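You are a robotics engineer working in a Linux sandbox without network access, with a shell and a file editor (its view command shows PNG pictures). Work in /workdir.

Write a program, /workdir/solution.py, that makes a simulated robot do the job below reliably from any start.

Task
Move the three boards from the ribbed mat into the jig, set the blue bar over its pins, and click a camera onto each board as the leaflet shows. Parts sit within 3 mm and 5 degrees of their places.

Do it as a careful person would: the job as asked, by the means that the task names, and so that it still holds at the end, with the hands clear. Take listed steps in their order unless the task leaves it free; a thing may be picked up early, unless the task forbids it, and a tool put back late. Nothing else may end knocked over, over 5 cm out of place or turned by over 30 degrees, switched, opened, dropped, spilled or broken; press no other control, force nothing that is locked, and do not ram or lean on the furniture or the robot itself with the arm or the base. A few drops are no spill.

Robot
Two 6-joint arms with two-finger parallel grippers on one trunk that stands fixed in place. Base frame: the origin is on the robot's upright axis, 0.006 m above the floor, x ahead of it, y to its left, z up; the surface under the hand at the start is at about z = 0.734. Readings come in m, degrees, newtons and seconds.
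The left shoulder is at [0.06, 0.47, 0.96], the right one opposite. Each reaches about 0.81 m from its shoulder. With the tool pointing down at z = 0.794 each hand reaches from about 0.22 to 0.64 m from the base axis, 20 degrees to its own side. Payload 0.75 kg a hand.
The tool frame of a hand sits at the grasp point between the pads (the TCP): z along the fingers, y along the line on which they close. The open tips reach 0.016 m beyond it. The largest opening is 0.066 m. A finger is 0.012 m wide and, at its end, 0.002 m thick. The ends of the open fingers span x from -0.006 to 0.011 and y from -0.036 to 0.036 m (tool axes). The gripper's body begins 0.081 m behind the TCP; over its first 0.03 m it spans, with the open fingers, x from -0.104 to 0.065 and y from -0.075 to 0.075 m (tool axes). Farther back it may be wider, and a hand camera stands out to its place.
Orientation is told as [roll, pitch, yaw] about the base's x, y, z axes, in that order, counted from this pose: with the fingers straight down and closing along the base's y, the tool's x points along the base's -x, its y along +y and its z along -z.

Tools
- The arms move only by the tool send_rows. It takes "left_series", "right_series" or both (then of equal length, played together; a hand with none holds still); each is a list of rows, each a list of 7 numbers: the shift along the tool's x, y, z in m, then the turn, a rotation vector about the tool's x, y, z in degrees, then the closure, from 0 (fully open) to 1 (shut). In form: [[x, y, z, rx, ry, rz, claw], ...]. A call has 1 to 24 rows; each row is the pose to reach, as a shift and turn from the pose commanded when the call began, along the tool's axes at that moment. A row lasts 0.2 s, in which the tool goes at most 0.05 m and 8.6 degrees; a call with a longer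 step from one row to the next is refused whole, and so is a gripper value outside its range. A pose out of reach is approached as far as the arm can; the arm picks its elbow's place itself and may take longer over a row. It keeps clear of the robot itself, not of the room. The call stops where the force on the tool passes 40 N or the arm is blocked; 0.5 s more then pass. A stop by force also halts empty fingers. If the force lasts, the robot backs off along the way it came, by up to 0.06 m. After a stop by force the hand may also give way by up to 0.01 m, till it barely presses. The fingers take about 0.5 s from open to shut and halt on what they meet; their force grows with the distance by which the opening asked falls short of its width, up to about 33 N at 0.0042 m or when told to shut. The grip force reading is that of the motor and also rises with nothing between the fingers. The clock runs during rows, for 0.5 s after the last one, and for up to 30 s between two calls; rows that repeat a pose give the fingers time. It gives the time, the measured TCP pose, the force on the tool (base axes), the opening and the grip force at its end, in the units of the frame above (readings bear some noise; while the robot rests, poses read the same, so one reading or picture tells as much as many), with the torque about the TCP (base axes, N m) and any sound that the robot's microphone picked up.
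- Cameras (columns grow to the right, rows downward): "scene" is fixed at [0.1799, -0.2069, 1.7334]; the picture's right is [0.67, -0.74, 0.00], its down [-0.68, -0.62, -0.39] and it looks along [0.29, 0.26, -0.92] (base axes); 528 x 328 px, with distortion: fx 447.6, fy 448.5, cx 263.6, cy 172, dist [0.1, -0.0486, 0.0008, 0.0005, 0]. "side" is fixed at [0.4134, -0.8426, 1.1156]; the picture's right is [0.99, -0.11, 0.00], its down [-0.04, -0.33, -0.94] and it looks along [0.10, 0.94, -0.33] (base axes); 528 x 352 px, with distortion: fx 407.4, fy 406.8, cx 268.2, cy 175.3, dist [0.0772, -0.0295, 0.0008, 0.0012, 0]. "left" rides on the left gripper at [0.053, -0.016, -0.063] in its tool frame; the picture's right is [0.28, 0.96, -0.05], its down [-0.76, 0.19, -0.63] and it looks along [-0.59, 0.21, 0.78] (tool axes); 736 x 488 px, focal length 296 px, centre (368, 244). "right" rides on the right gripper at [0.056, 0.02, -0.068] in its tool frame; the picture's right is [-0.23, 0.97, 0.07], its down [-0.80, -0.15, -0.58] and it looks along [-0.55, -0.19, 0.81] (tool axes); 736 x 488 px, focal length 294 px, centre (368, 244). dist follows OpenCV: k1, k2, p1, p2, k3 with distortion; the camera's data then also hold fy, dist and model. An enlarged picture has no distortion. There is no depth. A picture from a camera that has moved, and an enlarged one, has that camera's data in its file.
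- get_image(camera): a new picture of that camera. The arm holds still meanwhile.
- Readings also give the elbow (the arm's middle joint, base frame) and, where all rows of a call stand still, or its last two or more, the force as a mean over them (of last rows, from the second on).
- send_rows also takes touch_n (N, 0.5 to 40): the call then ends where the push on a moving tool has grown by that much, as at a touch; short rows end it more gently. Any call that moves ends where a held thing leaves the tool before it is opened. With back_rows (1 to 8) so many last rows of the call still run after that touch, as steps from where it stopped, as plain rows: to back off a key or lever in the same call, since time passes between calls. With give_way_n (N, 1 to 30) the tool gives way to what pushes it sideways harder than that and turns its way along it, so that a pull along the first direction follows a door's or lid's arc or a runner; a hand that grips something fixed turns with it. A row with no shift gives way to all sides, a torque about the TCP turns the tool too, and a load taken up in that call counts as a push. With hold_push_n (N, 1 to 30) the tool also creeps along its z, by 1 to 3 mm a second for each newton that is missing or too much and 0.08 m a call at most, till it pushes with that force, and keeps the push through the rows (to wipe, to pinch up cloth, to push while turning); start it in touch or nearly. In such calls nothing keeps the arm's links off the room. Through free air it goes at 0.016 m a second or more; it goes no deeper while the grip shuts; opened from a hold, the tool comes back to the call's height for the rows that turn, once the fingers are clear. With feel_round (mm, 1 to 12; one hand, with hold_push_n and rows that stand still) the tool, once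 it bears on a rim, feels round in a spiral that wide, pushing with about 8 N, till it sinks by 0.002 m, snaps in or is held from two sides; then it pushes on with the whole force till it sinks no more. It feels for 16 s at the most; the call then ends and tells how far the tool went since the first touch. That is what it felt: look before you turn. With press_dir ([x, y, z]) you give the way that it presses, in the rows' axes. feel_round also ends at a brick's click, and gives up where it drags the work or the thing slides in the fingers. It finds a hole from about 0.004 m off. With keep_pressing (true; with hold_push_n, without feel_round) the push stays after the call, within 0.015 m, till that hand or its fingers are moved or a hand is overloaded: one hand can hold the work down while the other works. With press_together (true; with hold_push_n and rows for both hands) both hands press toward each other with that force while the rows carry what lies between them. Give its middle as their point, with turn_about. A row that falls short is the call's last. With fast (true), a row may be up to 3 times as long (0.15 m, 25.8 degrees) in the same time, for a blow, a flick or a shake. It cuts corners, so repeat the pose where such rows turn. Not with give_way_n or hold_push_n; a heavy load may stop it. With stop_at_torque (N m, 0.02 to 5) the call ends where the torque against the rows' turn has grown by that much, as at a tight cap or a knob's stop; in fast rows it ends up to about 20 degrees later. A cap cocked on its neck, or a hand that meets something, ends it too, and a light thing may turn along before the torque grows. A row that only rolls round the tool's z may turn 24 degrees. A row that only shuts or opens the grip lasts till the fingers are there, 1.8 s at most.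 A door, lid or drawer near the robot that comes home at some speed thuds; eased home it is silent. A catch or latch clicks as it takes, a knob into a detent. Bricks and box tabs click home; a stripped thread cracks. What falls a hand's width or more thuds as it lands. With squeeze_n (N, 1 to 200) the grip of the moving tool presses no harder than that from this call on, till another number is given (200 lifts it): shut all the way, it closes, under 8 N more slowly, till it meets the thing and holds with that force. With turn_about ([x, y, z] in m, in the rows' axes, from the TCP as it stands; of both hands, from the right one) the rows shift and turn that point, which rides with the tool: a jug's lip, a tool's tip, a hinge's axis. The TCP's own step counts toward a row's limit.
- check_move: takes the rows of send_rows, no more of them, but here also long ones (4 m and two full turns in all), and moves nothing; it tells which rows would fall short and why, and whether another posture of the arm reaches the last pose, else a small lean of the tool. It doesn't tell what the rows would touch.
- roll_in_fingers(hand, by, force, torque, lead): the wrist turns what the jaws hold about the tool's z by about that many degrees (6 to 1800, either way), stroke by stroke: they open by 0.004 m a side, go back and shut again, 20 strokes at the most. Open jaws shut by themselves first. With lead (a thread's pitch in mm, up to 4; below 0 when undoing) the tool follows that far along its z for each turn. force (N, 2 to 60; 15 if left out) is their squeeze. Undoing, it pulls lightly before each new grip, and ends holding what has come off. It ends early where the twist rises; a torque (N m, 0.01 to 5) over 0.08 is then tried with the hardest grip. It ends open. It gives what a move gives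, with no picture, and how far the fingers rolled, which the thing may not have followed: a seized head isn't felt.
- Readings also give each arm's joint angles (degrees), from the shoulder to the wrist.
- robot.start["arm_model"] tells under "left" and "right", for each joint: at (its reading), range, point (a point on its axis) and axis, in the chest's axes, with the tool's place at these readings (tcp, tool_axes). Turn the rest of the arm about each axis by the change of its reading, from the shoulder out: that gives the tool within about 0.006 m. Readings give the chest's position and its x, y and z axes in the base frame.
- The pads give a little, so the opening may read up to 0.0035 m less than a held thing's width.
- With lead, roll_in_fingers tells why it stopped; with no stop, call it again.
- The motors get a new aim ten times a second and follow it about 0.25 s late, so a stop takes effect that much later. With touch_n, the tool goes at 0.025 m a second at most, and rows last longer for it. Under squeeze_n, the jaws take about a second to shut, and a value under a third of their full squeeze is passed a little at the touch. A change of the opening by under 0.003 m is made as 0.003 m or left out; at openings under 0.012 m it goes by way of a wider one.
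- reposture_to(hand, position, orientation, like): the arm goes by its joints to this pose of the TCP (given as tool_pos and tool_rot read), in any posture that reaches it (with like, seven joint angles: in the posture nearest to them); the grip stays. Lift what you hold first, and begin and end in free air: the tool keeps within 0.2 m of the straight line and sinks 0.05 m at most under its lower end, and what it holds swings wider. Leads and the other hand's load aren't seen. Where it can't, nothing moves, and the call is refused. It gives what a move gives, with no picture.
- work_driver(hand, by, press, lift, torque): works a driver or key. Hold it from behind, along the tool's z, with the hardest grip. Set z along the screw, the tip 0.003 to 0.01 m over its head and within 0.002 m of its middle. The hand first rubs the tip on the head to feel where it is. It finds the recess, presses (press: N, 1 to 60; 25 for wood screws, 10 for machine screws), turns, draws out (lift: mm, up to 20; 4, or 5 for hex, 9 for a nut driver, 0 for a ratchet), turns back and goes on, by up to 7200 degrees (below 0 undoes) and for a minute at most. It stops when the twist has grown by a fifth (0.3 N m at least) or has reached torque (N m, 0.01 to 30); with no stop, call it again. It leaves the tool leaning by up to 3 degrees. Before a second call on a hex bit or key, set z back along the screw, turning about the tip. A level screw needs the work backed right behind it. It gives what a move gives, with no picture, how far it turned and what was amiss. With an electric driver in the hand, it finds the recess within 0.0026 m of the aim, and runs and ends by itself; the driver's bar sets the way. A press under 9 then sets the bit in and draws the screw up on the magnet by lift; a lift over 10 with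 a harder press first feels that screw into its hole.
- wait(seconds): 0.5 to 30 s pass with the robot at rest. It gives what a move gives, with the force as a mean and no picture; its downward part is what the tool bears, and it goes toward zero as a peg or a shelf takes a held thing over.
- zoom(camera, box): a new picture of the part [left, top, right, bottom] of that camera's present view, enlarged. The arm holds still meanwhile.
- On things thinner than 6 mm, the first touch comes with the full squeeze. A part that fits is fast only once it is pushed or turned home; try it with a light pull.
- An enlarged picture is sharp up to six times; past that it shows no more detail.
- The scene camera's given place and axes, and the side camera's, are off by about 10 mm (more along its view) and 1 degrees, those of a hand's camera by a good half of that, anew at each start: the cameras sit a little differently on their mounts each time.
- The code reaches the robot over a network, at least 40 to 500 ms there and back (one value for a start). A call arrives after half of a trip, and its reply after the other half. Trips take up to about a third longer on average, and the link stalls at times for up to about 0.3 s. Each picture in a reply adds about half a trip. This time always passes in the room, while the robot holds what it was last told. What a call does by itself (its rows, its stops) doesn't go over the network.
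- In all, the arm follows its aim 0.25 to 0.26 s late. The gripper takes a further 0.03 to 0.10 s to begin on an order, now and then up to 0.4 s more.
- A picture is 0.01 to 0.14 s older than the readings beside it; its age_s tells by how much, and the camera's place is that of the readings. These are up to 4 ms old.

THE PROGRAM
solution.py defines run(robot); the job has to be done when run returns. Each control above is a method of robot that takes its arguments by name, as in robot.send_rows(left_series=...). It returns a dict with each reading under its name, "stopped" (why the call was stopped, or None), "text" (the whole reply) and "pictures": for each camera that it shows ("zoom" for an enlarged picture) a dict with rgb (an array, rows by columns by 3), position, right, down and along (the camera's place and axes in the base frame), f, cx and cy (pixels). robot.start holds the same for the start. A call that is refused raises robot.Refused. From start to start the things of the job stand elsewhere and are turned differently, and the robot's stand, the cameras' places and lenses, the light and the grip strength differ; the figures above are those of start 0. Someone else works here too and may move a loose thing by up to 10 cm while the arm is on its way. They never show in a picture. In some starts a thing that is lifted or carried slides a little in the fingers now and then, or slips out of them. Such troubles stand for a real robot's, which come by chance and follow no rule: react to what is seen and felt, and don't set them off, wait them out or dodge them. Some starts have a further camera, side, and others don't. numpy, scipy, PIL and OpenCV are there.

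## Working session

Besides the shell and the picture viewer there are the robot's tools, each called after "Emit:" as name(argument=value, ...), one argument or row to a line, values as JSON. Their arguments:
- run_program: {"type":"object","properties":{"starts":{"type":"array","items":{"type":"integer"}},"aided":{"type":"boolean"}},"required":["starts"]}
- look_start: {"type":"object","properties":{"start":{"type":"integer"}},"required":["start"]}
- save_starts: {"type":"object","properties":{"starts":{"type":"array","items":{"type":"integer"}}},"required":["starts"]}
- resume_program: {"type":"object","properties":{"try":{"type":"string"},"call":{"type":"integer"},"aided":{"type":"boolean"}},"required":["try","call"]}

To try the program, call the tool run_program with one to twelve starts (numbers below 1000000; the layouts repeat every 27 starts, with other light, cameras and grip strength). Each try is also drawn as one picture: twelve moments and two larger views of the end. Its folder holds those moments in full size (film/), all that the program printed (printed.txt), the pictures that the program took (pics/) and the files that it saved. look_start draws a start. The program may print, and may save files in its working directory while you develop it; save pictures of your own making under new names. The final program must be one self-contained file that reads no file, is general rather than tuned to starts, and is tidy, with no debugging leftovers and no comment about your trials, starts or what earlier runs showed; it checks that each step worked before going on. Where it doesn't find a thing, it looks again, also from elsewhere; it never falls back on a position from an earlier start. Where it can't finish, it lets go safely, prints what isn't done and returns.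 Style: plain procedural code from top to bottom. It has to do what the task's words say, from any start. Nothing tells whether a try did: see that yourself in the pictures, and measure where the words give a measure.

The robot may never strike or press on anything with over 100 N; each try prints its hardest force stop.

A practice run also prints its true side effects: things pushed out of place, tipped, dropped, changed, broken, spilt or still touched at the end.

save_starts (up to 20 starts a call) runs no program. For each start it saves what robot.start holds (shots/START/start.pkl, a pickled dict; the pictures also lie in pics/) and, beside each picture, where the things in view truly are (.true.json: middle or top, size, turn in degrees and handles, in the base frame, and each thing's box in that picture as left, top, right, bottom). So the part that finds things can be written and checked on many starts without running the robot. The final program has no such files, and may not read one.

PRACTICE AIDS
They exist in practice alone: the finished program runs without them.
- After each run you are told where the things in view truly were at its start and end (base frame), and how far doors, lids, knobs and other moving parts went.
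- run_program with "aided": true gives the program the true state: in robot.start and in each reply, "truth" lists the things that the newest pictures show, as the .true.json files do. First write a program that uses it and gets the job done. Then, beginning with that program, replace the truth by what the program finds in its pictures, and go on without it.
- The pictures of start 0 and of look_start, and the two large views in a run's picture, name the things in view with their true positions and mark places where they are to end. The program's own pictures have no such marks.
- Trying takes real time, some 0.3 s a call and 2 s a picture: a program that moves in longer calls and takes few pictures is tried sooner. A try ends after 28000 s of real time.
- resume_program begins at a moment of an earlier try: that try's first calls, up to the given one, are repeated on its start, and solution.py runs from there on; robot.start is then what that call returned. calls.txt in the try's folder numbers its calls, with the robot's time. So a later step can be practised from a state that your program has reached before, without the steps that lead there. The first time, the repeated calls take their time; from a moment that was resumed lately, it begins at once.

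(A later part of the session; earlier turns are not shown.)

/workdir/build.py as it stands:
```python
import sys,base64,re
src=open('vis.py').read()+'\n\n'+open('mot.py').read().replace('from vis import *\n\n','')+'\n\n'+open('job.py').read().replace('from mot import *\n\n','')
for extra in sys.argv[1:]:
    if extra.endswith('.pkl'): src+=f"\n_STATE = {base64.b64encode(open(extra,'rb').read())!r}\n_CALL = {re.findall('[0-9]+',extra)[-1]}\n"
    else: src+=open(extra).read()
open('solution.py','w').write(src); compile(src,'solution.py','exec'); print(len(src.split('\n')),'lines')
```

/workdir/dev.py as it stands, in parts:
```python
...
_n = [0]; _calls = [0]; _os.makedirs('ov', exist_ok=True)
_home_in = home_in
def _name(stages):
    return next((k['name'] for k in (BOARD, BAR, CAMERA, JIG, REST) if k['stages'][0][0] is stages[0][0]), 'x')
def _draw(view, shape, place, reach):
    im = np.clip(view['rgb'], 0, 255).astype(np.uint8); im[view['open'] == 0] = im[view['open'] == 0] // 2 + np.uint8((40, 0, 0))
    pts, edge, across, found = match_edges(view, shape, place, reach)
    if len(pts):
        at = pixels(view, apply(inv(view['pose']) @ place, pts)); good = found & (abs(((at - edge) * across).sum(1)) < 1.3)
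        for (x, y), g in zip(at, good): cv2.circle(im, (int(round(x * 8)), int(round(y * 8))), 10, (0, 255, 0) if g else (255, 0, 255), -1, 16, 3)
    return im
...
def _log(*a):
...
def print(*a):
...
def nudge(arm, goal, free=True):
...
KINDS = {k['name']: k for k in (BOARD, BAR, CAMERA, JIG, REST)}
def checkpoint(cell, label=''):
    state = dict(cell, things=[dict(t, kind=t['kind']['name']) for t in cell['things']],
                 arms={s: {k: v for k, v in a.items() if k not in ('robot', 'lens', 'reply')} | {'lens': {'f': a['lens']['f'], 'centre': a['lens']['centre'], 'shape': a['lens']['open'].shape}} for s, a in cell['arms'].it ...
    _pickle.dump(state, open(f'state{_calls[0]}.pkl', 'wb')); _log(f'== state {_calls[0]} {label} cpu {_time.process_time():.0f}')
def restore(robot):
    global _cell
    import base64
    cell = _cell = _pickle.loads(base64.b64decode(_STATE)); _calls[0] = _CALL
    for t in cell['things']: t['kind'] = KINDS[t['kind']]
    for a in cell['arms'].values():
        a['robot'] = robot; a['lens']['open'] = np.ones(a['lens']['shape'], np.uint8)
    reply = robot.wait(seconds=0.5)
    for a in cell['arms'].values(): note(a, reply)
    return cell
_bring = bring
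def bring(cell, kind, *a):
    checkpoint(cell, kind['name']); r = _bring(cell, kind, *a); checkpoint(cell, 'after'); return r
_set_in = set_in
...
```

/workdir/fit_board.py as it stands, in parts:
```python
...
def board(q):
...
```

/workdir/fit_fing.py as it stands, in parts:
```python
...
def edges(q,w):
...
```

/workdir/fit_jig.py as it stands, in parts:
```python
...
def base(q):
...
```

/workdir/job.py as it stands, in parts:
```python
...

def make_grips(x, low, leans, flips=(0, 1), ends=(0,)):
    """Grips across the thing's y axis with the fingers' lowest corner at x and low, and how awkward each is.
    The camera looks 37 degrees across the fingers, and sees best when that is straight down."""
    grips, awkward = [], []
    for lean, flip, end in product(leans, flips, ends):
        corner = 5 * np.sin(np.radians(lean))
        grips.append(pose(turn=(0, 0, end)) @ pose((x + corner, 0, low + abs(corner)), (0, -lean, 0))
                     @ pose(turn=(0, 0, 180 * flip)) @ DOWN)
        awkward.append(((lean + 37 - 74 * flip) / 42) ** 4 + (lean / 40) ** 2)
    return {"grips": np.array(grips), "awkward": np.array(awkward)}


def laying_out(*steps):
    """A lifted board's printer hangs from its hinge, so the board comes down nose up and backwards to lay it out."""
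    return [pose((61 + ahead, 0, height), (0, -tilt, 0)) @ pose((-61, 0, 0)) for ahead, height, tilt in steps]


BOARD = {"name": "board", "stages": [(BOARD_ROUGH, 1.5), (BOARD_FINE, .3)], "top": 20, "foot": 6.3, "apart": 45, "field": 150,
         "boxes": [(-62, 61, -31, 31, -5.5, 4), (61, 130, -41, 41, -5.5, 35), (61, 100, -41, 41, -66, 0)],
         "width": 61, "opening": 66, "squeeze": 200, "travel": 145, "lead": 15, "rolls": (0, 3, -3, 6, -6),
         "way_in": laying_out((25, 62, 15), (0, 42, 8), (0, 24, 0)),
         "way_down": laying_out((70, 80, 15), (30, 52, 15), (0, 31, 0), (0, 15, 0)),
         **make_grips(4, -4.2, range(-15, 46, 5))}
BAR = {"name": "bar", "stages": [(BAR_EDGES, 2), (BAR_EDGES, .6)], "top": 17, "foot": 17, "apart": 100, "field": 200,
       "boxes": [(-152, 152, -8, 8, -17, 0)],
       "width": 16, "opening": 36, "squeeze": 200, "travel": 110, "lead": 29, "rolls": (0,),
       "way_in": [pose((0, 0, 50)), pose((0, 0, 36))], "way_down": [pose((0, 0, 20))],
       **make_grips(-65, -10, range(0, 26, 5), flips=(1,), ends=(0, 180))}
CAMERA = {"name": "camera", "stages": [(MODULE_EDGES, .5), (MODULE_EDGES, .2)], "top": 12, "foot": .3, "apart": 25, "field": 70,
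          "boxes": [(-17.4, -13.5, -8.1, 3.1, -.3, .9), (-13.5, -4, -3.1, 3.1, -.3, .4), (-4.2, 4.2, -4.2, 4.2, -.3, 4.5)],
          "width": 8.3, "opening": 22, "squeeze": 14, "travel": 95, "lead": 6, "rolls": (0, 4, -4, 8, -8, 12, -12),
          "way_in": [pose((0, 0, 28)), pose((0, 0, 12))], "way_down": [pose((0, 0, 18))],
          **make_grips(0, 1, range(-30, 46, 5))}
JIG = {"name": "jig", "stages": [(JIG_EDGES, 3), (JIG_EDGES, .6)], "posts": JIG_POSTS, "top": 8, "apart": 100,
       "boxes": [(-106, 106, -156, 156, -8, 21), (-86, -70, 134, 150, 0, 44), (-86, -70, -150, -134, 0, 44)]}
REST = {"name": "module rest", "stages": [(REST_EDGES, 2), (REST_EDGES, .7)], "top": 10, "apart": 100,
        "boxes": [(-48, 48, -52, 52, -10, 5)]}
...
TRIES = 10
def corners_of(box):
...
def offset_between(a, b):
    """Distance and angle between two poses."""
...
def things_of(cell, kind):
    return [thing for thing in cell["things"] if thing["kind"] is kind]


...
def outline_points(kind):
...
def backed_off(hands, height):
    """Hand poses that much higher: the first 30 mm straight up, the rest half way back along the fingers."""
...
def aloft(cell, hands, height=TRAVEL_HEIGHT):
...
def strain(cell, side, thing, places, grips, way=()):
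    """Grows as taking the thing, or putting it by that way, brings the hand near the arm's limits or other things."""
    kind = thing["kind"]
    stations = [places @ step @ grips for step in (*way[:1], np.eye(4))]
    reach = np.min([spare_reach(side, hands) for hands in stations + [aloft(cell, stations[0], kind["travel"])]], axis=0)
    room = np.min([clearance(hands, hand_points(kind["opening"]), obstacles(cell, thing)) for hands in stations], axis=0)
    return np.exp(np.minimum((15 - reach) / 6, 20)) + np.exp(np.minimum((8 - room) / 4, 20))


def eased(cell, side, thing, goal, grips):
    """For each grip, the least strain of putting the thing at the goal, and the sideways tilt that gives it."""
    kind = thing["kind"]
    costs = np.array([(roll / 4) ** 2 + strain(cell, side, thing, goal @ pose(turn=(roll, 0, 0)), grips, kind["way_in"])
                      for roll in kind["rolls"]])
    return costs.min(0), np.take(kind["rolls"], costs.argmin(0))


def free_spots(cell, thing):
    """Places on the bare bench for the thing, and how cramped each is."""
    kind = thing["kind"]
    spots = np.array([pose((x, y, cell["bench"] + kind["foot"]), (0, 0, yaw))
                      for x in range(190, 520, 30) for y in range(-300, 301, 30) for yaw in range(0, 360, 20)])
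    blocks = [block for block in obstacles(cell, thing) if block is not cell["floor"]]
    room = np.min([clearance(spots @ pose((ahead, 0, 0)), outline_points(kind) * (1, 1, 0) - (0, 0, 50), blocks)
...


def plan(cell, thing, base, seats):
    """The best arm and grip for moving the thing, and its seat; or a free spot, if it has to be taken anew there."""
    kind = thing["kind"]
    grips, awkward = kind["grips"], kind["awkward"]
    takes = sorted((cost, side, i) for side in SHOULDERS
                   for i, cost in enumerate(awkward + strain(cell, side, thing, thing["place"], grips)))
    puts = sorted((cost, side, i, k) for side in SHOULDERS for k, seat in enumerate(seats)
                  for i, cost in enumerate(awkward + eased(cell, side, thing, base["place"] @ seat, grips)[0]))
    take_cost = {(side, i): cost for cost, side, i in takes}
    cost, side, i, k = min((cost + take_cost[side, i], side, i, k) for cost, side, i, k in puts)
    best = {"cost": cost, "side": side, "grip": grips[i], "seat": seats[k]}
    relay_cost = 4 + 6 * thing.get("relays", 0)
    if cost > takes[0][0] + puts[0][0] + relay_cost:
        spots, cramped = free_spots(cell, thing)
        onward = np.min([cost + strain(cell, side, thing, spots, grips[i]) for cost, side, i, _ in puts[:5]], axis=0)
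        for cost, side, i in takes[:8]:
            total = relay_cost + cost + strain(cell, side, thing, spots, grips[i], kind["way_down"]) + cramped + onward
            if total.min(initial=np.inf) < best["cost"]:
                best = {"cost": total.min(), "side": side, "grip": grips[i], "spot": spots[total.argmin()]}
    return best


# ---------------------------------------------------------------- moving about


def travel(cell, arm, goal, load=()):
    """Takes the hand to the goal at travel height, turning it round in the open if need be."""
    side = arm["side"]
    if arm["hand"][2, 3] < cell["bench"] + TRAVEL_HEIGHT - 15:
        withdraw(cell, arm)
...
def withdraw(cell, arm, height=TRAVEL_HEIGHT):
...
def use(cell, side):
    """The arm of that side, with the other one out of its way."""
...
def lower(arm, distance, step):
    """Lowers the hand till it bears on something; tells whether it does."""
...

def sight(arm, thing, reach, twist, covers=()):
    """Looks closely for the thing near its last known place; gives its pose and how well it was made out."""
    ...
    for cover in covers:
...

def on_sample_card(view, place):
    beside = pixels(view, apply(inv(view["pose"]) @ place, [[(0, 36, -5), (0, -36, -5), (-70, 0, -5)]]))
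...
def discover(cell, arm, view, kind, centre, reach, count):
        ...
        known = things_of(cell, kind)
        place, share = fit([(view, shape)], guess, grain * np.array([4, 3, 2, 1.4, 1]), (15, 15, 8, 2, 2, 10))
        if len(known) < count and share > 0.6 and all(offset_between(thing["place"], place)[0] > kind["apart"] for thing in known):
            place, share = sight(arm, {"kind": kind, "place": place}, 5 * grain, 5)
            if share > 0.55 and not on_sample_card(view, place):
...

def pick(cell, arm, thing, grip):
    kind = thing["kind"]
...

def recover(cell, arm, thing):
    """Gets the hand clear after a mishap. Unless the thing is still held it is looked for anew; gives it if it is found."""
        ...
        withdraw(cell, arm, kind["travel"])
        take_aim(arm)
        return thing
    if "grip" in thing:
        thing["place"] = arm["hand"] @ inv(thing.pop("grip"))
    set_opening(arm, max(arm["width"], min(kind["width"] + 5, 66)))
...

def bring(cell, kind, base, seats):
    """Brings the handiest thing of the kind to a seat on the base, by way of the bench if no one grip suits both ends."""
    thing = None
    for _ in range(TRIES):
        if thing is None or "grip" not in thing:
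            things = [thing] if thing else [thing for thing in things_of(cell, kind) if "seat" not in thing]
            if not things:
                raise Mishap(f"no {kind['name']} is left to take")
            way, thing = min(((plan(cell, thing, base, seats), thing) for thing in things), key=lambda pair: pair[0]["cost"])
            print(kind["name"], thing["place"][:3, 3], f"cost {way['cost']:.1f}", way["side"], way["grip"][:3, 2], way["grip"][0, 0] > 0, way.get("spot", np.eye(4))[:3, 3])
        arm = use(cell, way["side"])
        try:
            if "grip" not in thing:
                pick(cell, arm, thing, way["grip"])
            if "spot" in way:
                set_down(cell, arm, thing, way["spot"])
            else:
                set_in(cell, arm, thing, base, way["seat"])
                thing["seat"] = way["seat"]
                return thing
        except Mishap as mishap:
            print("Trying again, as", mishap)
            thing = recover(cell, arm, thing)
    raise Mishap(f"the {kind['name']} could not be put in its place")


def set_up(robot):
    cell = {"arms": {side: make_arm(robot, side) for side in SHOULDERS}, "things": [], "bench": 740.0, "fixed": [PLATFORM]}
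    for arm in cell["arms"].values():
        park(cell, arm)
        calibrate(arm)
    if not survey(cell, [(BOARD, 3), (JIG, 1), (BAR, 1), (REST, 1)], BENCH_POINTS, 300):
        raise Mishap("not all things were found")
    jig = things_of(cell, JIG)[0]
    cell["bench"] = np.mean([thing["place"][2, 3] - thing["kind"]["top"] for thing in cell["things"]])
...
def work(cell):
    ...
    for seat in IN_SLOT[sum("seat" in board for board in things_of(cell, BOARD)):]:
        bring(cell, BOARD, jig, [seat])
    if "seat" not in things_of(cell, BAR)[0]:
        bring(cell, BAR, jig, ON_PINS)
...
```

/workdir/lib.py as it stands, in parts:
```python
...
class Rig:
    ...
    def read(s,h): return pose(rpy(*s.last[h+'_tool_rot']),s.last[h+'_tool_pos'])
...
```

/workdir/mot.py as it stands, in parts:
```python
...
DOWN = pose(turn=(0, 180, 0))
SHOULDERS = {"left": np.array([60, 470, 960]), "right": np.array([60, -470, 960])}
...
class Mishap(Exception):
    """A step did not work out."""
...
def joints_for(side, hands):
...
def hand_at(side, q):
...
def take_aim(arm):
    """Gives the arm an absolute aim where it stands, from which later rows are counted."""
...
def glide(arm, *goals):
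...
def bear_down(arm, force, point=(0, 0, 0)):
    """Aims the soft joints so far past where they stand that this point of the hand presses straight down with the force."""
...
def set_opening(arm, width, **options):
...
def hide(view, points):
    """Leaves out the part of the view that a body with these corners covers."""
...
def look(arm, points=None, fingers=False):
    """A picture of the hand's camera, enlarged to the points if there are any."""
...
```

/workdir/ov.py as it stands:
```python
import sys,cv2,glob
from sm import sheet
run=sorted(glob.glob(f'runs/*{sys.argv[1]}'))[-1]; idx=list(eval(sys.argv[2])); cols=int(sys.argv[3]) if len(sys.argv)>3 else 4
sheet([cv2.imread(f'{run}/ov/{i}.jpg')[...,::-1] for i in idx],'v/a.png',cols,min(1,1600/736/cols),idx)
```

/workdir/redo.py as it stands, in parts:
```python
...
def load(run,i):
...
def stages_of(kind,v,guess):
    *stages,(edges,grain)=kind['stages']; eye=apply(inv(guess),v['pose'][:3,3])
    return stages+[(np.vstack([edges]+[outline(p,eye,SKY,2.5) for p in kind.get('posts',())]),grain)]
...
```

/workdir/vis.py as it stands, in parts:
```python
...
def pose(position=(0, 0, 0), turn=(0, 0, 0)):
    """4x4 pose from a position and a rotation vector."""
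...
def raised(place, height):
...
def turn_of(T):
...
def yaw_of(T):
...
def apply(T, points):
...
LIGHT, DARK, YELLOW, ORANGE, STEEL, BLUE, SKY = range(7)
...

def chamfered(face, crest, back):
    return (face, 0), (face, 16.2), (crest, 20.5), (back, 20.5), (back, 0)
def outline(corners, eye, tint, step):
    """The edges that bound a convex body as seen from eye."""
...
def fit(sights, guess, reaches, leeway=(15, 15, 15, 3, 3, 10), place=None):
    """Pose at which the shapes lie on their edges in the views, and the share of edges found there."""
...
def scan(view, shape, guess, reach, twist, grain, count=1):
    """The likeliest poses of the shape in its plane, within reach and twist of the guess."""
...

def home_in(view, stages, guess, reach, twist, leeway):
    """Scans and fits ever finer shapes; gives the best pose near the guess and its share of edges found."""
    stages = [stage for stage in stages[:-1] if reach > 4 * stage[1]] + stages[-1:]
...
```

```bash
cd /workdir && python - <<'E'
import pickle,glob,numpy as np
from mot import *
np.set_printoptions(suppress=True,precision=0,linewidth=200)
M=pickle.load(open('runs/022_start0/moves.pkl','rb'))
m=M[0]
for q in [m['q0'],*m['want'][::3]]: print(q,hand_at('right',q)[:3,3])
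for i,m in enumerate(M):
    if m['step']==45: print(i,m['side'],m['hold'],len(m['want']),'maxstep',abs(np.diff(m['want'],axis=0)).max(0) if len(m['want'])>1 else '','q5',m['q0'][5].round(),m['q1'][5].round(),'miss',abs(m['q1']-m['want'][-1]).max().round(1))
E
```

```text
[ 60.  39.  78.  31.  46. 118.] [259.  34. 878.]
[ 56.  38.  80.  34.  49. 107.] [270.   8. 878.]
[44. 36. 82. 36. 64. 81.] [303. -71. 878.]
[35. 38. 79. 30. 78. 59.] [ 336. -150.  878.]
[27. 42. 74. 21. 91. 39.] [ 368. -229.  878.]
[24. 45. 68. 11. 99. 22.] [ 390. -282.  878.]
[ 28.  47.  65.   3. 102.   9.] [ 390. -282.  878.]
[ 32.  48.  64.  -5. 103.  -4.] [ 390. -282.  878.]
[ 37.  47.  67. -12. 101. -16.] [ 390. -282.  878.]
[ 41.  44.  72. -20.  95. -27.] [ 390. -282.  878.]
[ 45.  39.  80. -27.  88. -37.] [ 390. -282.  878.]
[ 48.  34.  90. -35.  78. -46.] [ 390. -282.  879.]
[ 51.  28. 100. -42.  68. -53.] [ 390. -282.  879.]
[ 53.  35.  89. -47.  62. -66.] [ 432. -207.  879.]
[ 54.  42.  77. -48.  55. -81.] [ 475. -132.  879.]
[  52.   50.   62.  -44.   47. -102.] [517. -56. 879.]
0 right True 45 maxstep [ 4.  4.  8.  5.  5. 10.] q5 118.0 -121.0 miss 0.3
11 right False 33 maxstep [4. 3. 3. 2. 2. 6.] q5 -132.0 -11.0 miss 0.5
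12 left False 28 maxstep [3. 2. 3. 0. 1. 6.] q5 11.0 125.0 miss 0.2
20 left True 15 maxstep [2. 2. 3. 2. 3. 9.] q5 126.0 12.0 miss 0.3
26 left False 17 maxstep [7. 5. 8. 1. 3. 2.] q5 12.0 11.0 miss 0.5
27 right False 19 maxstep [ 7.  4.  5.  2.  2. 11.] q5 -11.0 133.0 miss 0.3
35 right False 19 maxstep [ 7.  3.  4.  2.  2. 11.] q5 129.0 -11.0 miss 0.1
36 left False 15 maxstep [7. 5. 7. 0. 2. 3.] q5 11.0 -0.0 miss 0.8
37 left False 16 maxstep [7. 4. 6. 0. 2. 3.] q5 -0.0 11.0 miss 0.8
38 right False 19 maxstep [ 6.  3.  4.  2.  2. 11.] q5 -11.0 134.0 miss 0.3
46 right True 45 maxstep [ 3.  4.  7.  4.  3. 10.] q5 130.0 -140.0 miss 0.6
55 right False 33 maxstep [3. 2. 2. 1. 2. 6.] q5 -142.0 -11.0 miss 0.3
56 left False 27 maxstep [3. 2. 2. 0. 1. 5.] q5 11.0 122.0 miss 0.6
64 left True 13 maxstep [ 4.  2.  4.  3.  4. 10.] q5 122.0 13.0 miss 0.5
71 left False 17 maxstep [7. 5. 8. 1. 3. 2.] q5 12.0 11.0 miss 0.9
72 right False 19 maxstep [ 7.  4.  6.  1.  2. 11.] q5 -11.0 139.0 miss 0.2
80 right True 45 maxstep [ 3.  3.  6.  4.  3. 10.] q5 136.0 -154.0 miss 0.4
90 right False 47 maxstep [1. 2. 3. 1. 3. 7.] q5 -161.0 102.0 miss 0.9
98 right True 6 maxstep [ 1.  7. 13.  0.  6.  1.] q5 105.0 99.0 miss 0.4
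100 right True 1 maxstep  q5 101.0 99.0 miss 0.3
102 right True 1 maxstep  q5 100.0 99.0 miss 0.7
104 right True 1 maxstep  q5 100.0 98.0 miss 0.3
106 right True 1 maxstep  q5 100.0 98.0 miss 0.5
```

```bash
cd /workdir && python ov.py 022_start0 "(78,81,83,84)" 2
```

```text
(no output)
```

View /workdir/v/a.png

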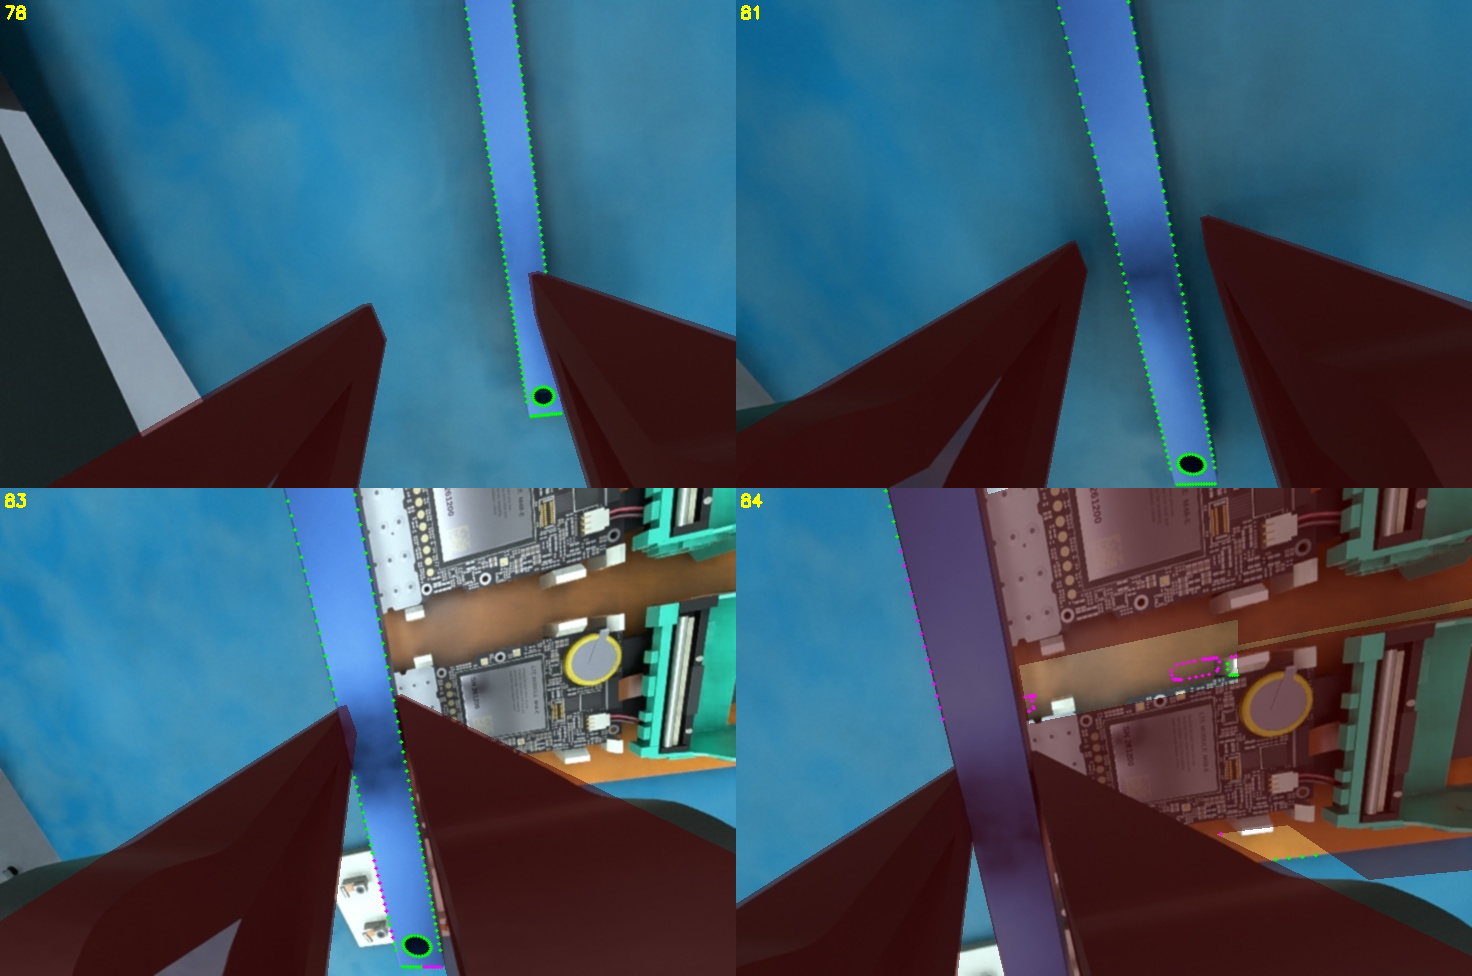

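```bash
cd /workdir && python - <<'E'
s=open('vis.py').read()
a=s.index('def home_in(')
s=s[:a]+'''def home_in(view, stages, guesses, reach, twist, leeway):
    """Scans and fits ever finer shapes round one guess after another; gives the best pose and its share of edges found."""
    stages = [stage for stage in stages[:-1] if reach > 4 * stage[1]] + stages[-1:]
    results = []
    for guess in guesses:
        place, near = guess, (reach, twist)
        for shape, grain in stages:
            place = scan(view, shape, place, *near, grain)[0]
            prior = place if shape is stages[0][0] else prior
            place, share = fit([(view, shape)], prior, grain * np.array([3, 2, 1.4, 1, 1]), leeway, place)
            near = (2 * grain, 2)
        results.append((place, share))
        if share > 0.8:
            break
    return max(results, key=lambda result: result[1])
'''
s=s.replace('''def chamfered(''','''def moved(shape, place):
    points = apply(place, shape[:, :3])
    return np.c_[points, shape[:, 3:6] @ place[:3, :3].T, shape[:, 6] + points[:, 2] - shape[:, 2], shape[:, 7]]


def chamfered(''')
open('vis.py','w').write(s)

s=open('job.py').read()
def sub(start,end,new):
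    global s
    a=s.index(start); b=s.index(end) if end else len(s); s=s[:a]+new+s[b:]
sub('def make_grips(','def laying_out(','''def make_grips(x, low, leans, flips=(0, 180), ends=(0,)):
    """Grips across the thing's y axis, with the fingers' lowest corner at x and low."""
    return np.array([pose(turn=(0, 0, end)) @ pose((x + corner, 0, low + abs(corner)), (0, -lean, 0)) @ pose(turn=(0, 0, flip)) @ DOWN
                     for lean, corner in zip(leans, 5 * np.sin(np.radians(leans))) for flip in flips for end in ends])


''')
s=s.replace('**make_grips(','"grips": make_grips(').replace('make_grips(-65, -10, range(0, 26, 5), flips=(1,)','make_grips(-70, -10, range(0, 16, 5), flips=(180,)')
s=s.replace('"lead": 15,','"descent": (11, 5), "play": .5, "seating": 8, "sway": 2,').replace('"lead": 29,','"descent": (26, 18, 9), "play": .8, "seating": 8, "sway": .05,').replace('"lead": 6,','"descent": (6, 3, 1.5), "play": .3, "seating": 0, "sway": 2,')
s=s.replace('"top": 8, "apart": 100,','"top": 8, "apart": 100, "sway": 2,').replace('"top": 10, "apart": 100,','"top": 10, "apart": 100, "sway": 2,')
sub('def eased(','def free_spots(','''def awkwardness(grips):
    """Fingers that stand upright hold best, and a camera that looks straight down sees best."""
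    lean, slant = np.degrees(np.arccos(np.clip(-grips[:, 2, :3] @ [[0, -.6], [0, 0], [1, .8]], -1, 1))).T
    return (lean / 40) ** 2 + (slant / 42) ** 4


def eased(cell, side, thing, goal, grips):
    """For each grip, the least strain of putting the thing at the goal, and the sideways tilt that gives it."""
    kind = thing["kind"]
    costs = np.array([(roll / 3) ** 2 + strain(cell, side, thing, goal @ pose(turn=(roll, 0, 0)), grips, kind["way_in"])
                      for roll in kind["rolls"]])
    return costs.min(0), np.take(kind["rolls"], costs.argmin(0))


def winding(side, hands):
    """The turn of the wrist's last joint, scaled so that a change of it counts as a cost."""
    return joints_for(side, hands.reshape(-1, 4, 4))[:, 5] / 200


''')
sub('def plan(','# ---------------------------------------------------------------- moving about','''def plan(cell, thing, base, seats):
    """The best arm and grip for moving the thing, and its seat; or a free spot, if it has to be taken anew there."""
    kind = thing["kind"]
    if "grip" in thing:
        grips, takes = np.array([thing["grip"], *kind["grips"]]), {(thing["side"], 0): 0}
    else:
        grips = kind["grips"]
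        takes = {(side, i): cost for side in SHOULDERS
                 for i, cost in enumerate(awkwardness(grips) + strain(cell, side, thing, thing["place"], grips))}
    puts, ways = [], []
    for side, seat in product(SHOULDERS, seats):
        wound = winding(side, base["place"] @ seat @ grips)
        carrying = abs(wound - winding(side, thing["place"] @ grips)) + 6 * thing.get("misses", 0)
        for i, cost in enumerate(awkwardness(grips) + eased(cell, side, thing, base["place"] @ seat, grips)[0]):
            puts.append((cost, side, i, wound[i]))
            ways.append({"cost": takes.get((side, i), np.inf) + carrying[i] + cost, "side": side, "grip": grips[i], "seat": seat})
    relay_cost = 4 + 4 * thing.get("relays", 0) + 4 * ("grip" in thing)
    if min(way["cost"] for way in ways) > min(takes.values()) + min(puts)[0] + relay_cost:
        spots, cramped = free_spots(cell, thing)
        onward = np.min([cost + strain(cell, side, thing, spots, grips[i]) + abs(wound - winding(side, spots @ grips[i]))
                         for cost, side, i, wound in sorted(puts)[:5]], axis=0)
        for side, i in sorted(takes, key=takes.get)[:8] if len(spots) else ():
            carrying = abs(winding(side, spots @ grips[i]) - winding(side, thing["place"] @ grips[i]))
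            costs = takes[side, i] + carrying + strain(cell, side, thing, spots, grips[i], kind["way_down"]) + cramped + onward
            ways.append({"cost": relay_cost + costs.min(), "side": side, "grip": grips[i], "spot": spots[costs.argmin()]})
    return min(ways, key=lambda way: way["cost"])


''')
s=s.replace("np.exp(np.minimum((15 - reach) / 6, 20))","np.exp(np.minimum((12 - reach) / 5, 20))")
sub('def sight(','def on_sample_card(','''def sight(arm, kind, guesses, reach, twist, cover=None):
    """Looks closely for a thing near the guesses; gives its pose and how well it was made out."""
    *stages, (edges, grain) = kind["stages"]
    view = look(arm, apply(guesses[0], np.vstack([edges[:, :3] + (x, y, 0) for x in (-reach, reach) for y in (-reach, reach)])))
    for box in cover["kind"]["boxes"] if cover else ():
        hide(view, apply(cover["place"], corners_of(box)))
    eye = apply(inv(guesses[0]), view["pose"][:3, 3])
    stages.append((np.vstack([edges] + [outline(post, eye, SKY, 2.5) for post in kind.get("posts", ())]), grain))
    return home_in(view, stages, guesses, reach, twist, (reach, reach, min(reach / 3, 10), kind["sway"], 2, twist))


def locate(arm, thing, reach, twist=4, cover=None, others=()):
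    """Brings the thing's place up to date; others are further poses that it may have."""
    guesses = [raised(thing["place"], height) for height in (0, -10, 10) if abs(height) < reach]
    place, share = sight(arm, thing["kind"], [*guesses, *others], reach, twist, cover)
    if share < 0.45:
        raise Mishap(f"the {thing['kind']['name']} was not seen where it was expected")
    thing["place"] = place


''')
s=s.replace("(15, 15, 8, 2, 2, 10))\n        if len(known)","(15, 15, 8, kind[\"sway\"], 2, 10))\n        if len(known)").replace('sight(arm, {"kind": kind, "place": place}, 5 * grain, 5)','sight(arm, kind, [place], 5 * grain, 5)')
sub('def pick(','def recover(','''def close_in(arm, goal, play, free=True):
    """Nudges the hand till it stands over the goal."""
    for _ in range(5):
        nudge(arm, goal, free)
        if norm((arm["hand"] - goal)[:2, 3]) < play:
            return


def pick(cell, arm, thing, grip):
    kind = thing["kind"]
    set_opening(arm, kind["opening"])
    travel(cell, arm, aloft(cell, thing["place"] @ grip))
    locate(arm, thing, 30, 10)
    for height, reach in ((40, 8), (12, 4)):
        glide(arm, backed_off(thing["place"] @ grip, height))
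        locate(arm, thing, reach)
    nudge(arm, raised(thing["place"] @ grip, 6))
    locate(arm, thing, 2, 2)
    close_in(arm, thing["place"] @ grip, 0.8)
    set_opening(arm, 0, squeeze_n=kind["squeeze"])
    thing.update(grip=inv(thing["place"]) @ arm["hand"], side=arm["side"])
    withdraw(cell, arm, kind["travel"])
    check_hold(arm, thing)


def holds(arm, thing):
    return abs(arm["width"] - thing["kind"]["width"] + 1) < 3.5


def check_hold(arm, thing):
    """Measures how the thing sits in the fingers; it may have slid or turned between them."""
    if not holds(arm, thing):
        raise Mishap(f"the {thing['kind']['name']} is not in the fingers")
    thing["place"], *turned = (arm["hand"] @ pose(turn=(0, turn, 0)) @ inv(thing["grip"]) for turn in (0, 7, -7, 14, -14, 21, -21))
    locate(arm, thing, 5, others=turned)
    thing["grip"] = inv(thing["place"]) @ arm["hand"]


def carry(cell, arm, thing, goal):
    kind, grip = thing["kind"], thing["grip"]
    travel(cell, arm, aloft(cell, goal @ grip, kind["travel"]), [apply(inv(grip), outline_points(kind))])
    check_hold(arm, thing)


def let_go(arm, thing):
    bear_down(arm, 0)
    thing.update(place=arm["hand"] @ inv(thing.pop("grip")), misses=0)
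    set_opening(arm, min(thing["kind"]["width"] + 5, 66))
    glide(arm, raised(arm["hand"], 30))


def set_down(cell, arm, thing, spot):
    way = thing["kind"]["way_down"]
    carry(cell, arm, thing, spot @ way[0])
    glide(arm, *(spot @ step @ thing["grip"] for step in way))
    if not lower(arm, 40, 5):
        raise Mishap("the bench was not felt")
    let_go(arm, thing)
    thing["relays"] = thing.get("relays", 0) + 1


def set_in(cell, arm, thing, base, seat):
    """Puts the held thing on its seat on the base, guided by the hand's camera."""
    kind = thing["kind"]

    def tilted():
        roll = eased(cell, arm["side"], thing, base["place"] @ seat, thing["grip"][None])[1][0]
        return seat @ pose(turn=(roll, 0, 0))

    carry(cell, arm, thing, base["place"] @ tilted() @ kind["way_in"][0])
    locate(arm, base, 30, 8, thing)
    goal = tilted()
    for steps, reach in ((kind["way_in"][:1], 8), (kind["way_in"][1:], 6)):
        glide(arm, *(base["place"] @ goal @ step @ thing["grip"] for step in steps))
        check_hold(arm, thing)
        locate(arm, base, reach, 3, thing)
    for height in kind["descent"]:
        close_in(arm, raised(base["place"] @ goal @ thing["grip"], height), kind["play"], height == kind["descent"][0])
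        check_hold(arm, thing)
        locate(arm, base, 2, 2, thing)
        report("descent", thing, base, seat)
    nudge(arm, raised(base["place"] @ goal @ thing["grip"], -0.5), free=False)
    bear_down(arm, kind["seating"])
    check_hold(arm, thing)
    locate(arm, base, 3, 2, thing)
    report("seated", thing, base, seat)
    let_go(arm, thing)
    locate(arm, thing, 6)
    locate(arm, base, 6, 3, thing)
    report("check", thing, base, seat)
    distance, angle = offset_between(base["place"] @ seat, thing["place"])
    if distance > 2 or angle > 2.5:
        raise Mishap(f"the {kind['name']} is not on its seat")


''')
s=s.replace('''        take_aim(arm)
        return thing
''','''        take_aim(arm)
        thing.update(place=arm["hand"] @ inv(thing["grip"]), misses=thing.get("misses", 0) + 1)
        return thing
''')
sub('def bring(','def set_up(','''def bring(cell, kind, base, seats):
    """Brings the handiest thing of the kind to a seat on the base, by way of the bench if no one grip suits both ends."""
    thing = None
    for _ in range(TRIES):
        things = [thing] if thing else [thing for thing in things_of(cell, kind) if "seat" not in thing]
        if not things:
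            raise Mishap(f"no {kind['name']} is left to take")
        way, thing = min(((plan(cell, thing, base, seats), thing) for thing in things), key=lambda pair: pair[0]["cost"])
        arm = use(cell, way["side"])
        try:
            if "grip" not in thing:
                pick(cell, arm, thing, way["grip"])
            if "spot" in way:
                set_down(cell, arm, thing, way["spot"])
            else:
                set_in(cell, arm, thing, base, way["seat"])
                thing["seat"] = way["seat"]
                return thing
        except Mishap as mishap:
            print("Trying again, as", mishap)
            thing = recover(cell, arm, thing)
    raise Mishap(f"the {kind['name']} could not be put in its place")


def load_jig(jig, board):
    """A seated board hides the pad under it, and from now on helps to find the jig."""
    place = inv(jig["place"]) @ board["place"]
    place = pose((*place[:2, 3], board["seat"][2, 3]), (0, 0, yaw_of(place)))
    stages = [(np.vstack([own[(abs(own[:, 1] - place[1, 3]) > 45) | (own[:, 0] < -100)], moved(added, place)]), min(grain, 2))
              for (own, grain), (added, _) in zip(jig["kind"]["stages"], BOARD["stages"])]
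    jig["kind"] = {**jig["kind"], "stages": stages}


''')
s=s.replace('if thing["kind"] is kind]','if thing["kind"]["name"] == kind["name"]]')
s=s.replace("        bring(cell, BOARD, jig, [seat])\n","        load_jig(jig, bring(cell, BOARD, jig, [seat]))\n")
open('job.py','w').write(s)

s=open('dev.py').read()
s=s.replace("def home_in(view, stages, guess, reach, twist, leeway):\n    place, share = _home_in(view, stages, guess, reach, twist, leeway); _n[0] += 1; d = inv(guess) @ place","def home_in(view, stages, guess, reach, twist, leeway):\n    place, share = _home_in(view, stages, guess, reach, twist, leeway); _n[0] += 1; d = inv(guess[0]) @ place")
a=s.index('def _name('); b=s.index('def _draw(')
s=s[:a]+"def _name(stages): return _sys._getframe(2).f_locals['kind']['name']\n"+s[b:]
s=s.replace("dict(t, kind=t['kind']['name'])","dict(t, kind=t['kind']['name'], **({'stages': t['kind']['stages']} if t['kind']['name'] == 'jig' else {}))")
s=s.replace("t['kind'] = KINDS[t['kind']]","t['kind'] = dict(JIG, stages=t.pop('stages')) if 'stages' in t else KINDS[t['kind']]")
s=s.replace("r = _bring(cell, kind, *a); checkpoint(cell, 'after'); return r","return _bring(cell, kind, *a)")
s+='''def report(label, thing, base, seat):
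    d = inv(base['place'] @ seat) @ thing['place']; _log(label, thing['kind']['name'], d[:3, 3], turn_of(d))
_plan = plan
def plan(cell, thing, base, seats):
    way = _plan(cell, thing, base, seats); g = way['grip']
    _log('plan', thing['kind']['name'], thing['place'][:3, 3], f"cost {way['cost']:.1f}", way['side'], f"lean {np.degrees(np.arctan2(g[0, 2], -g[2, 2])):.0f}", 'flip' if g[0, 0] > 0 else 'normal', ('spot', way['spot'][:3, 3].round().tolist(), round(yaw_of(way['spot']))) if 'spot' in way else '')
    return way
'''
open('dev.py','w').write(s)
s=open('redo.py').read()
s=s.replace("eye=apply(inv(guess),","eye=apply(inv(guess[0]),")
open('redo.py','w').write(s)
E
python build.py dev.py
```

```text
1012 lines
```

Emit:
run_program(
  starts=[0,10],
)

```text
start 0: the program ran to its end; ended at 650 s after 315 calls; force stops 0; side effects: none; picture: runs/026_start0/film.png
truly, at the start (base frame, m): terminal board middle [0.418, 0.369, 0.754], turned 130.0 degrees; terminal board middle [0.481, 0.261, 0.754], turned -63.0 degrees; terminal board middle [0.5, 0.171, 0.754], turned -72.0 degrees; hold-down bar middle [0.375, -0.146, 0.743], turned 93.0 degrees; scanner camera module middle [0.503, -0.333, 0.752], turned -68.0 degrees; scanner camera module middle [0.519, -0.378, 0.752], turned -57.0 degrees; scanner camera module middle [0.551, -0.315, 0.752], turned -69.0 degrees; scanner camera module middle [0.567, -0.36, 0.752], turned 95.0 degrees; first receipt printer middle [0.343, 0.309, 0.759], turned to -12.9 degrees (shut 0.0, open 40.0); module rest middle [0.535, -0.344, 0.742], turned -70.0 degrees; ribbed foam mat middle [0.49, 0.283, 0.741], turned -63.0 degrees; third receipt printer middle [0.59, 0.2, 0.766], turned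 to 0.0 degrees (shut 0.0, open 40.0); second receipt printer middle [0.566, 0.302, 0.766], turned to 0.0 degrees (shut 0.0, open 40.0)
truly, at the end (base frame, m): terminal board middle [0.549, -0.004, 0.758], turned -77.0 degrees; terminal board middle [0.481, 0.261, 0.754], turned -63.0 degrees; terminal board middle [0.251, -0.031, 0.74], turned -166.0 degrees; hold-down bar middle [0.375, -0.146, 0.743], turned 93.0 degrees; scanner camera module middle [0.503, -0.333, 0.752], turned -68.0 degrees; scanner camera module middle [0.519, -0.378, 0.752], turned -57.0 degrees; scanner camera module middle [0.551, -0.315, 0.752], turned -69.0 degrees; scanner camera module middle [0.567, -0.36, 0.752], turned 95.0 degrees; third receipt printer middle [0.268, -0.123, 0.752], turned to -0.0 degrees (shut 0.0, open 40.0); ribbed foam mat middle [0.49, 0.283, 0.741], turned -63.0 degrees; second receipt printer middle [0.566, 0.302, 0.766], turned to 0.0 degrees (shut 0.0, open 40.0); carton of foam pads middle [0.716, 0.436, 0.872], turned -120.0 degrees
truly, parts that move: first receipt printer turns from 0 (shut) to 40 (open) degrees: -12.9 at the start, -85 to 1.4 on the way, -0 at the end; third receipt printer turns from 0 (shut) to 40 (open) degrees: 0 at the start, -85 to 1.7 on the way, -0 at the end; second receipt printer turns from 0 (shut) to 40 (open) degrees: 0 at the start, 0 to 0 on the way, 0 at the end
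Trying again, as the board is not on its seat
Trying again, as the right arm was stopped: stopped in row 7 (right hand): the held thing left the tool; the commanded pose is now the measured one
Trying again, as the board is not in the fingers
Trying again, as the board is not in the fingers
Trying again, as the board is not in the fingers
Trying again, as the board is not in the fingers
  checkpoint(cell, kind['name']); return _bring(cell, kind, *a)
                                           ~~~~~~^^^^^^^^^^^^^^^^
  File "solution.py", line 877, in bring
    raise Mishap(f"the {kind['name']} could not be put in its place")
<run_path>.Mishap: the board could not be put in its place

real 340 cpu 20

start 10: the program ran to its end; ended at 94 s after 53 calls; force stops 0; side effects: none; picture: runs/026_start10/film.png
truly, at the start (base frame, m): terminal board middle [0.471, 0.2, 0.758], turned 89.0 degrees; terminal board middle [0.457, 0.1, 0.758], turned 87.0 degrees; terminal board middle [0.474, -0.005, 0.758], turned 106.0 degrees; hold-down bar middle [0.243, -0.226, 0.747], turned -107.0 degrees; scanner camera module middle [0.499, -0.463, 0.755], turned -61.0 degrees; scanner camera module middle [0.519, -0.505, 0.755], turned -63.0 degrees; scanner camera module middle [0.546, -0.438, 0.755], turned 112.0 degrees; scanner camera module middle [0.562, -0.485, 0.755], turned 118.0 degrees; third receipt printer middle [0.382, -0.03, 0.762], turned to -12.9 degrees (shut 0.0, open 40.0); second receipt printer middle [0.361, 0.106, 0.762], turned to -12.9 degrees (shut 0.0, open 40.0); first receipt printer middle [0.375, 0.203, 0.762], turned to -12.9 degrees (shut 0.0, open 40.0); ribbed foam mat middle [0.501, 0.104, 0.745], turned -86.0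 degrees; module rest middle [0.532, -0.472, 0.746], turned -65.0 degrees
truly, at the end (base frame, m): terminal board middle [0.471, 0.2, 0.758], turned 89.0 degrees; terminal board middle [0.457, 0.1, 0.758], turned 87.0 degrees; terminal board middle [0.474, -0.005, 0.758], turned 106.0 degrees; hold-down bar middle [0.243, -0.226, 0.747], turned -107.0 degrees; scanner camera module middle [0.499, -0.463, 0.755], turned -61.0 degrees; scanner camera module middle [0.519, -0.505, 0.755], turned -63.0 degrees; scanner camera module middle [0.546, -0.438, 0.755], turned 112.0 degrees; scanner camera module middle [0.562, -0.485, 0.755], turned 118.0 degrees; module rest middle [0.532, -0.472, 0.746], turned -65.0 degrees; carton of sim holders middle [0.742, -0.606, 0.876], turned -109.0 degrees; carton of aerial films middle [0.742, -0.602, 0.821], turned -104.0 degrees; camera leaflet middle [0.779, -0.262, 0.871], turned -98.0 degrees; first receipt printer middle [0.375, 0.203, 0.762], turned to -12.9 degrees (shut 0.0, open 40.0); carton of coin cells middle [0.743, -0.598, 0.766], turned -99.0 degrees
truly, parts that move: third receipt printer turns from 0 (shut) to 40 (open) degrees: -12.9 at the start, -12.9 to -12.9 on the way, -12.9 at the end; second receipt printer turns from 0 (shut) to 40 (open) degrees: -12.9 at the start, -12.9 to -12.9 on the way, -12.9 at the end; first receipt printer turns from 0 (shut) to 40 (open) degrees: -12.9 at the start, -12.9 to -12.9 on the way, -12.9 at the end
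File "solution.py", line 917, in run
    work(set_up(robot))
         ~~~~~~^^^^^^^
  File "solution.py", line 956, in set_up
    _cell = _set_up(robot); return _cell
  File "solution.py", line 895, in set_up
    raise Mishap("not all things were found")
<run_path>.Mishap: not all things were found

real 58 cpu 8
```

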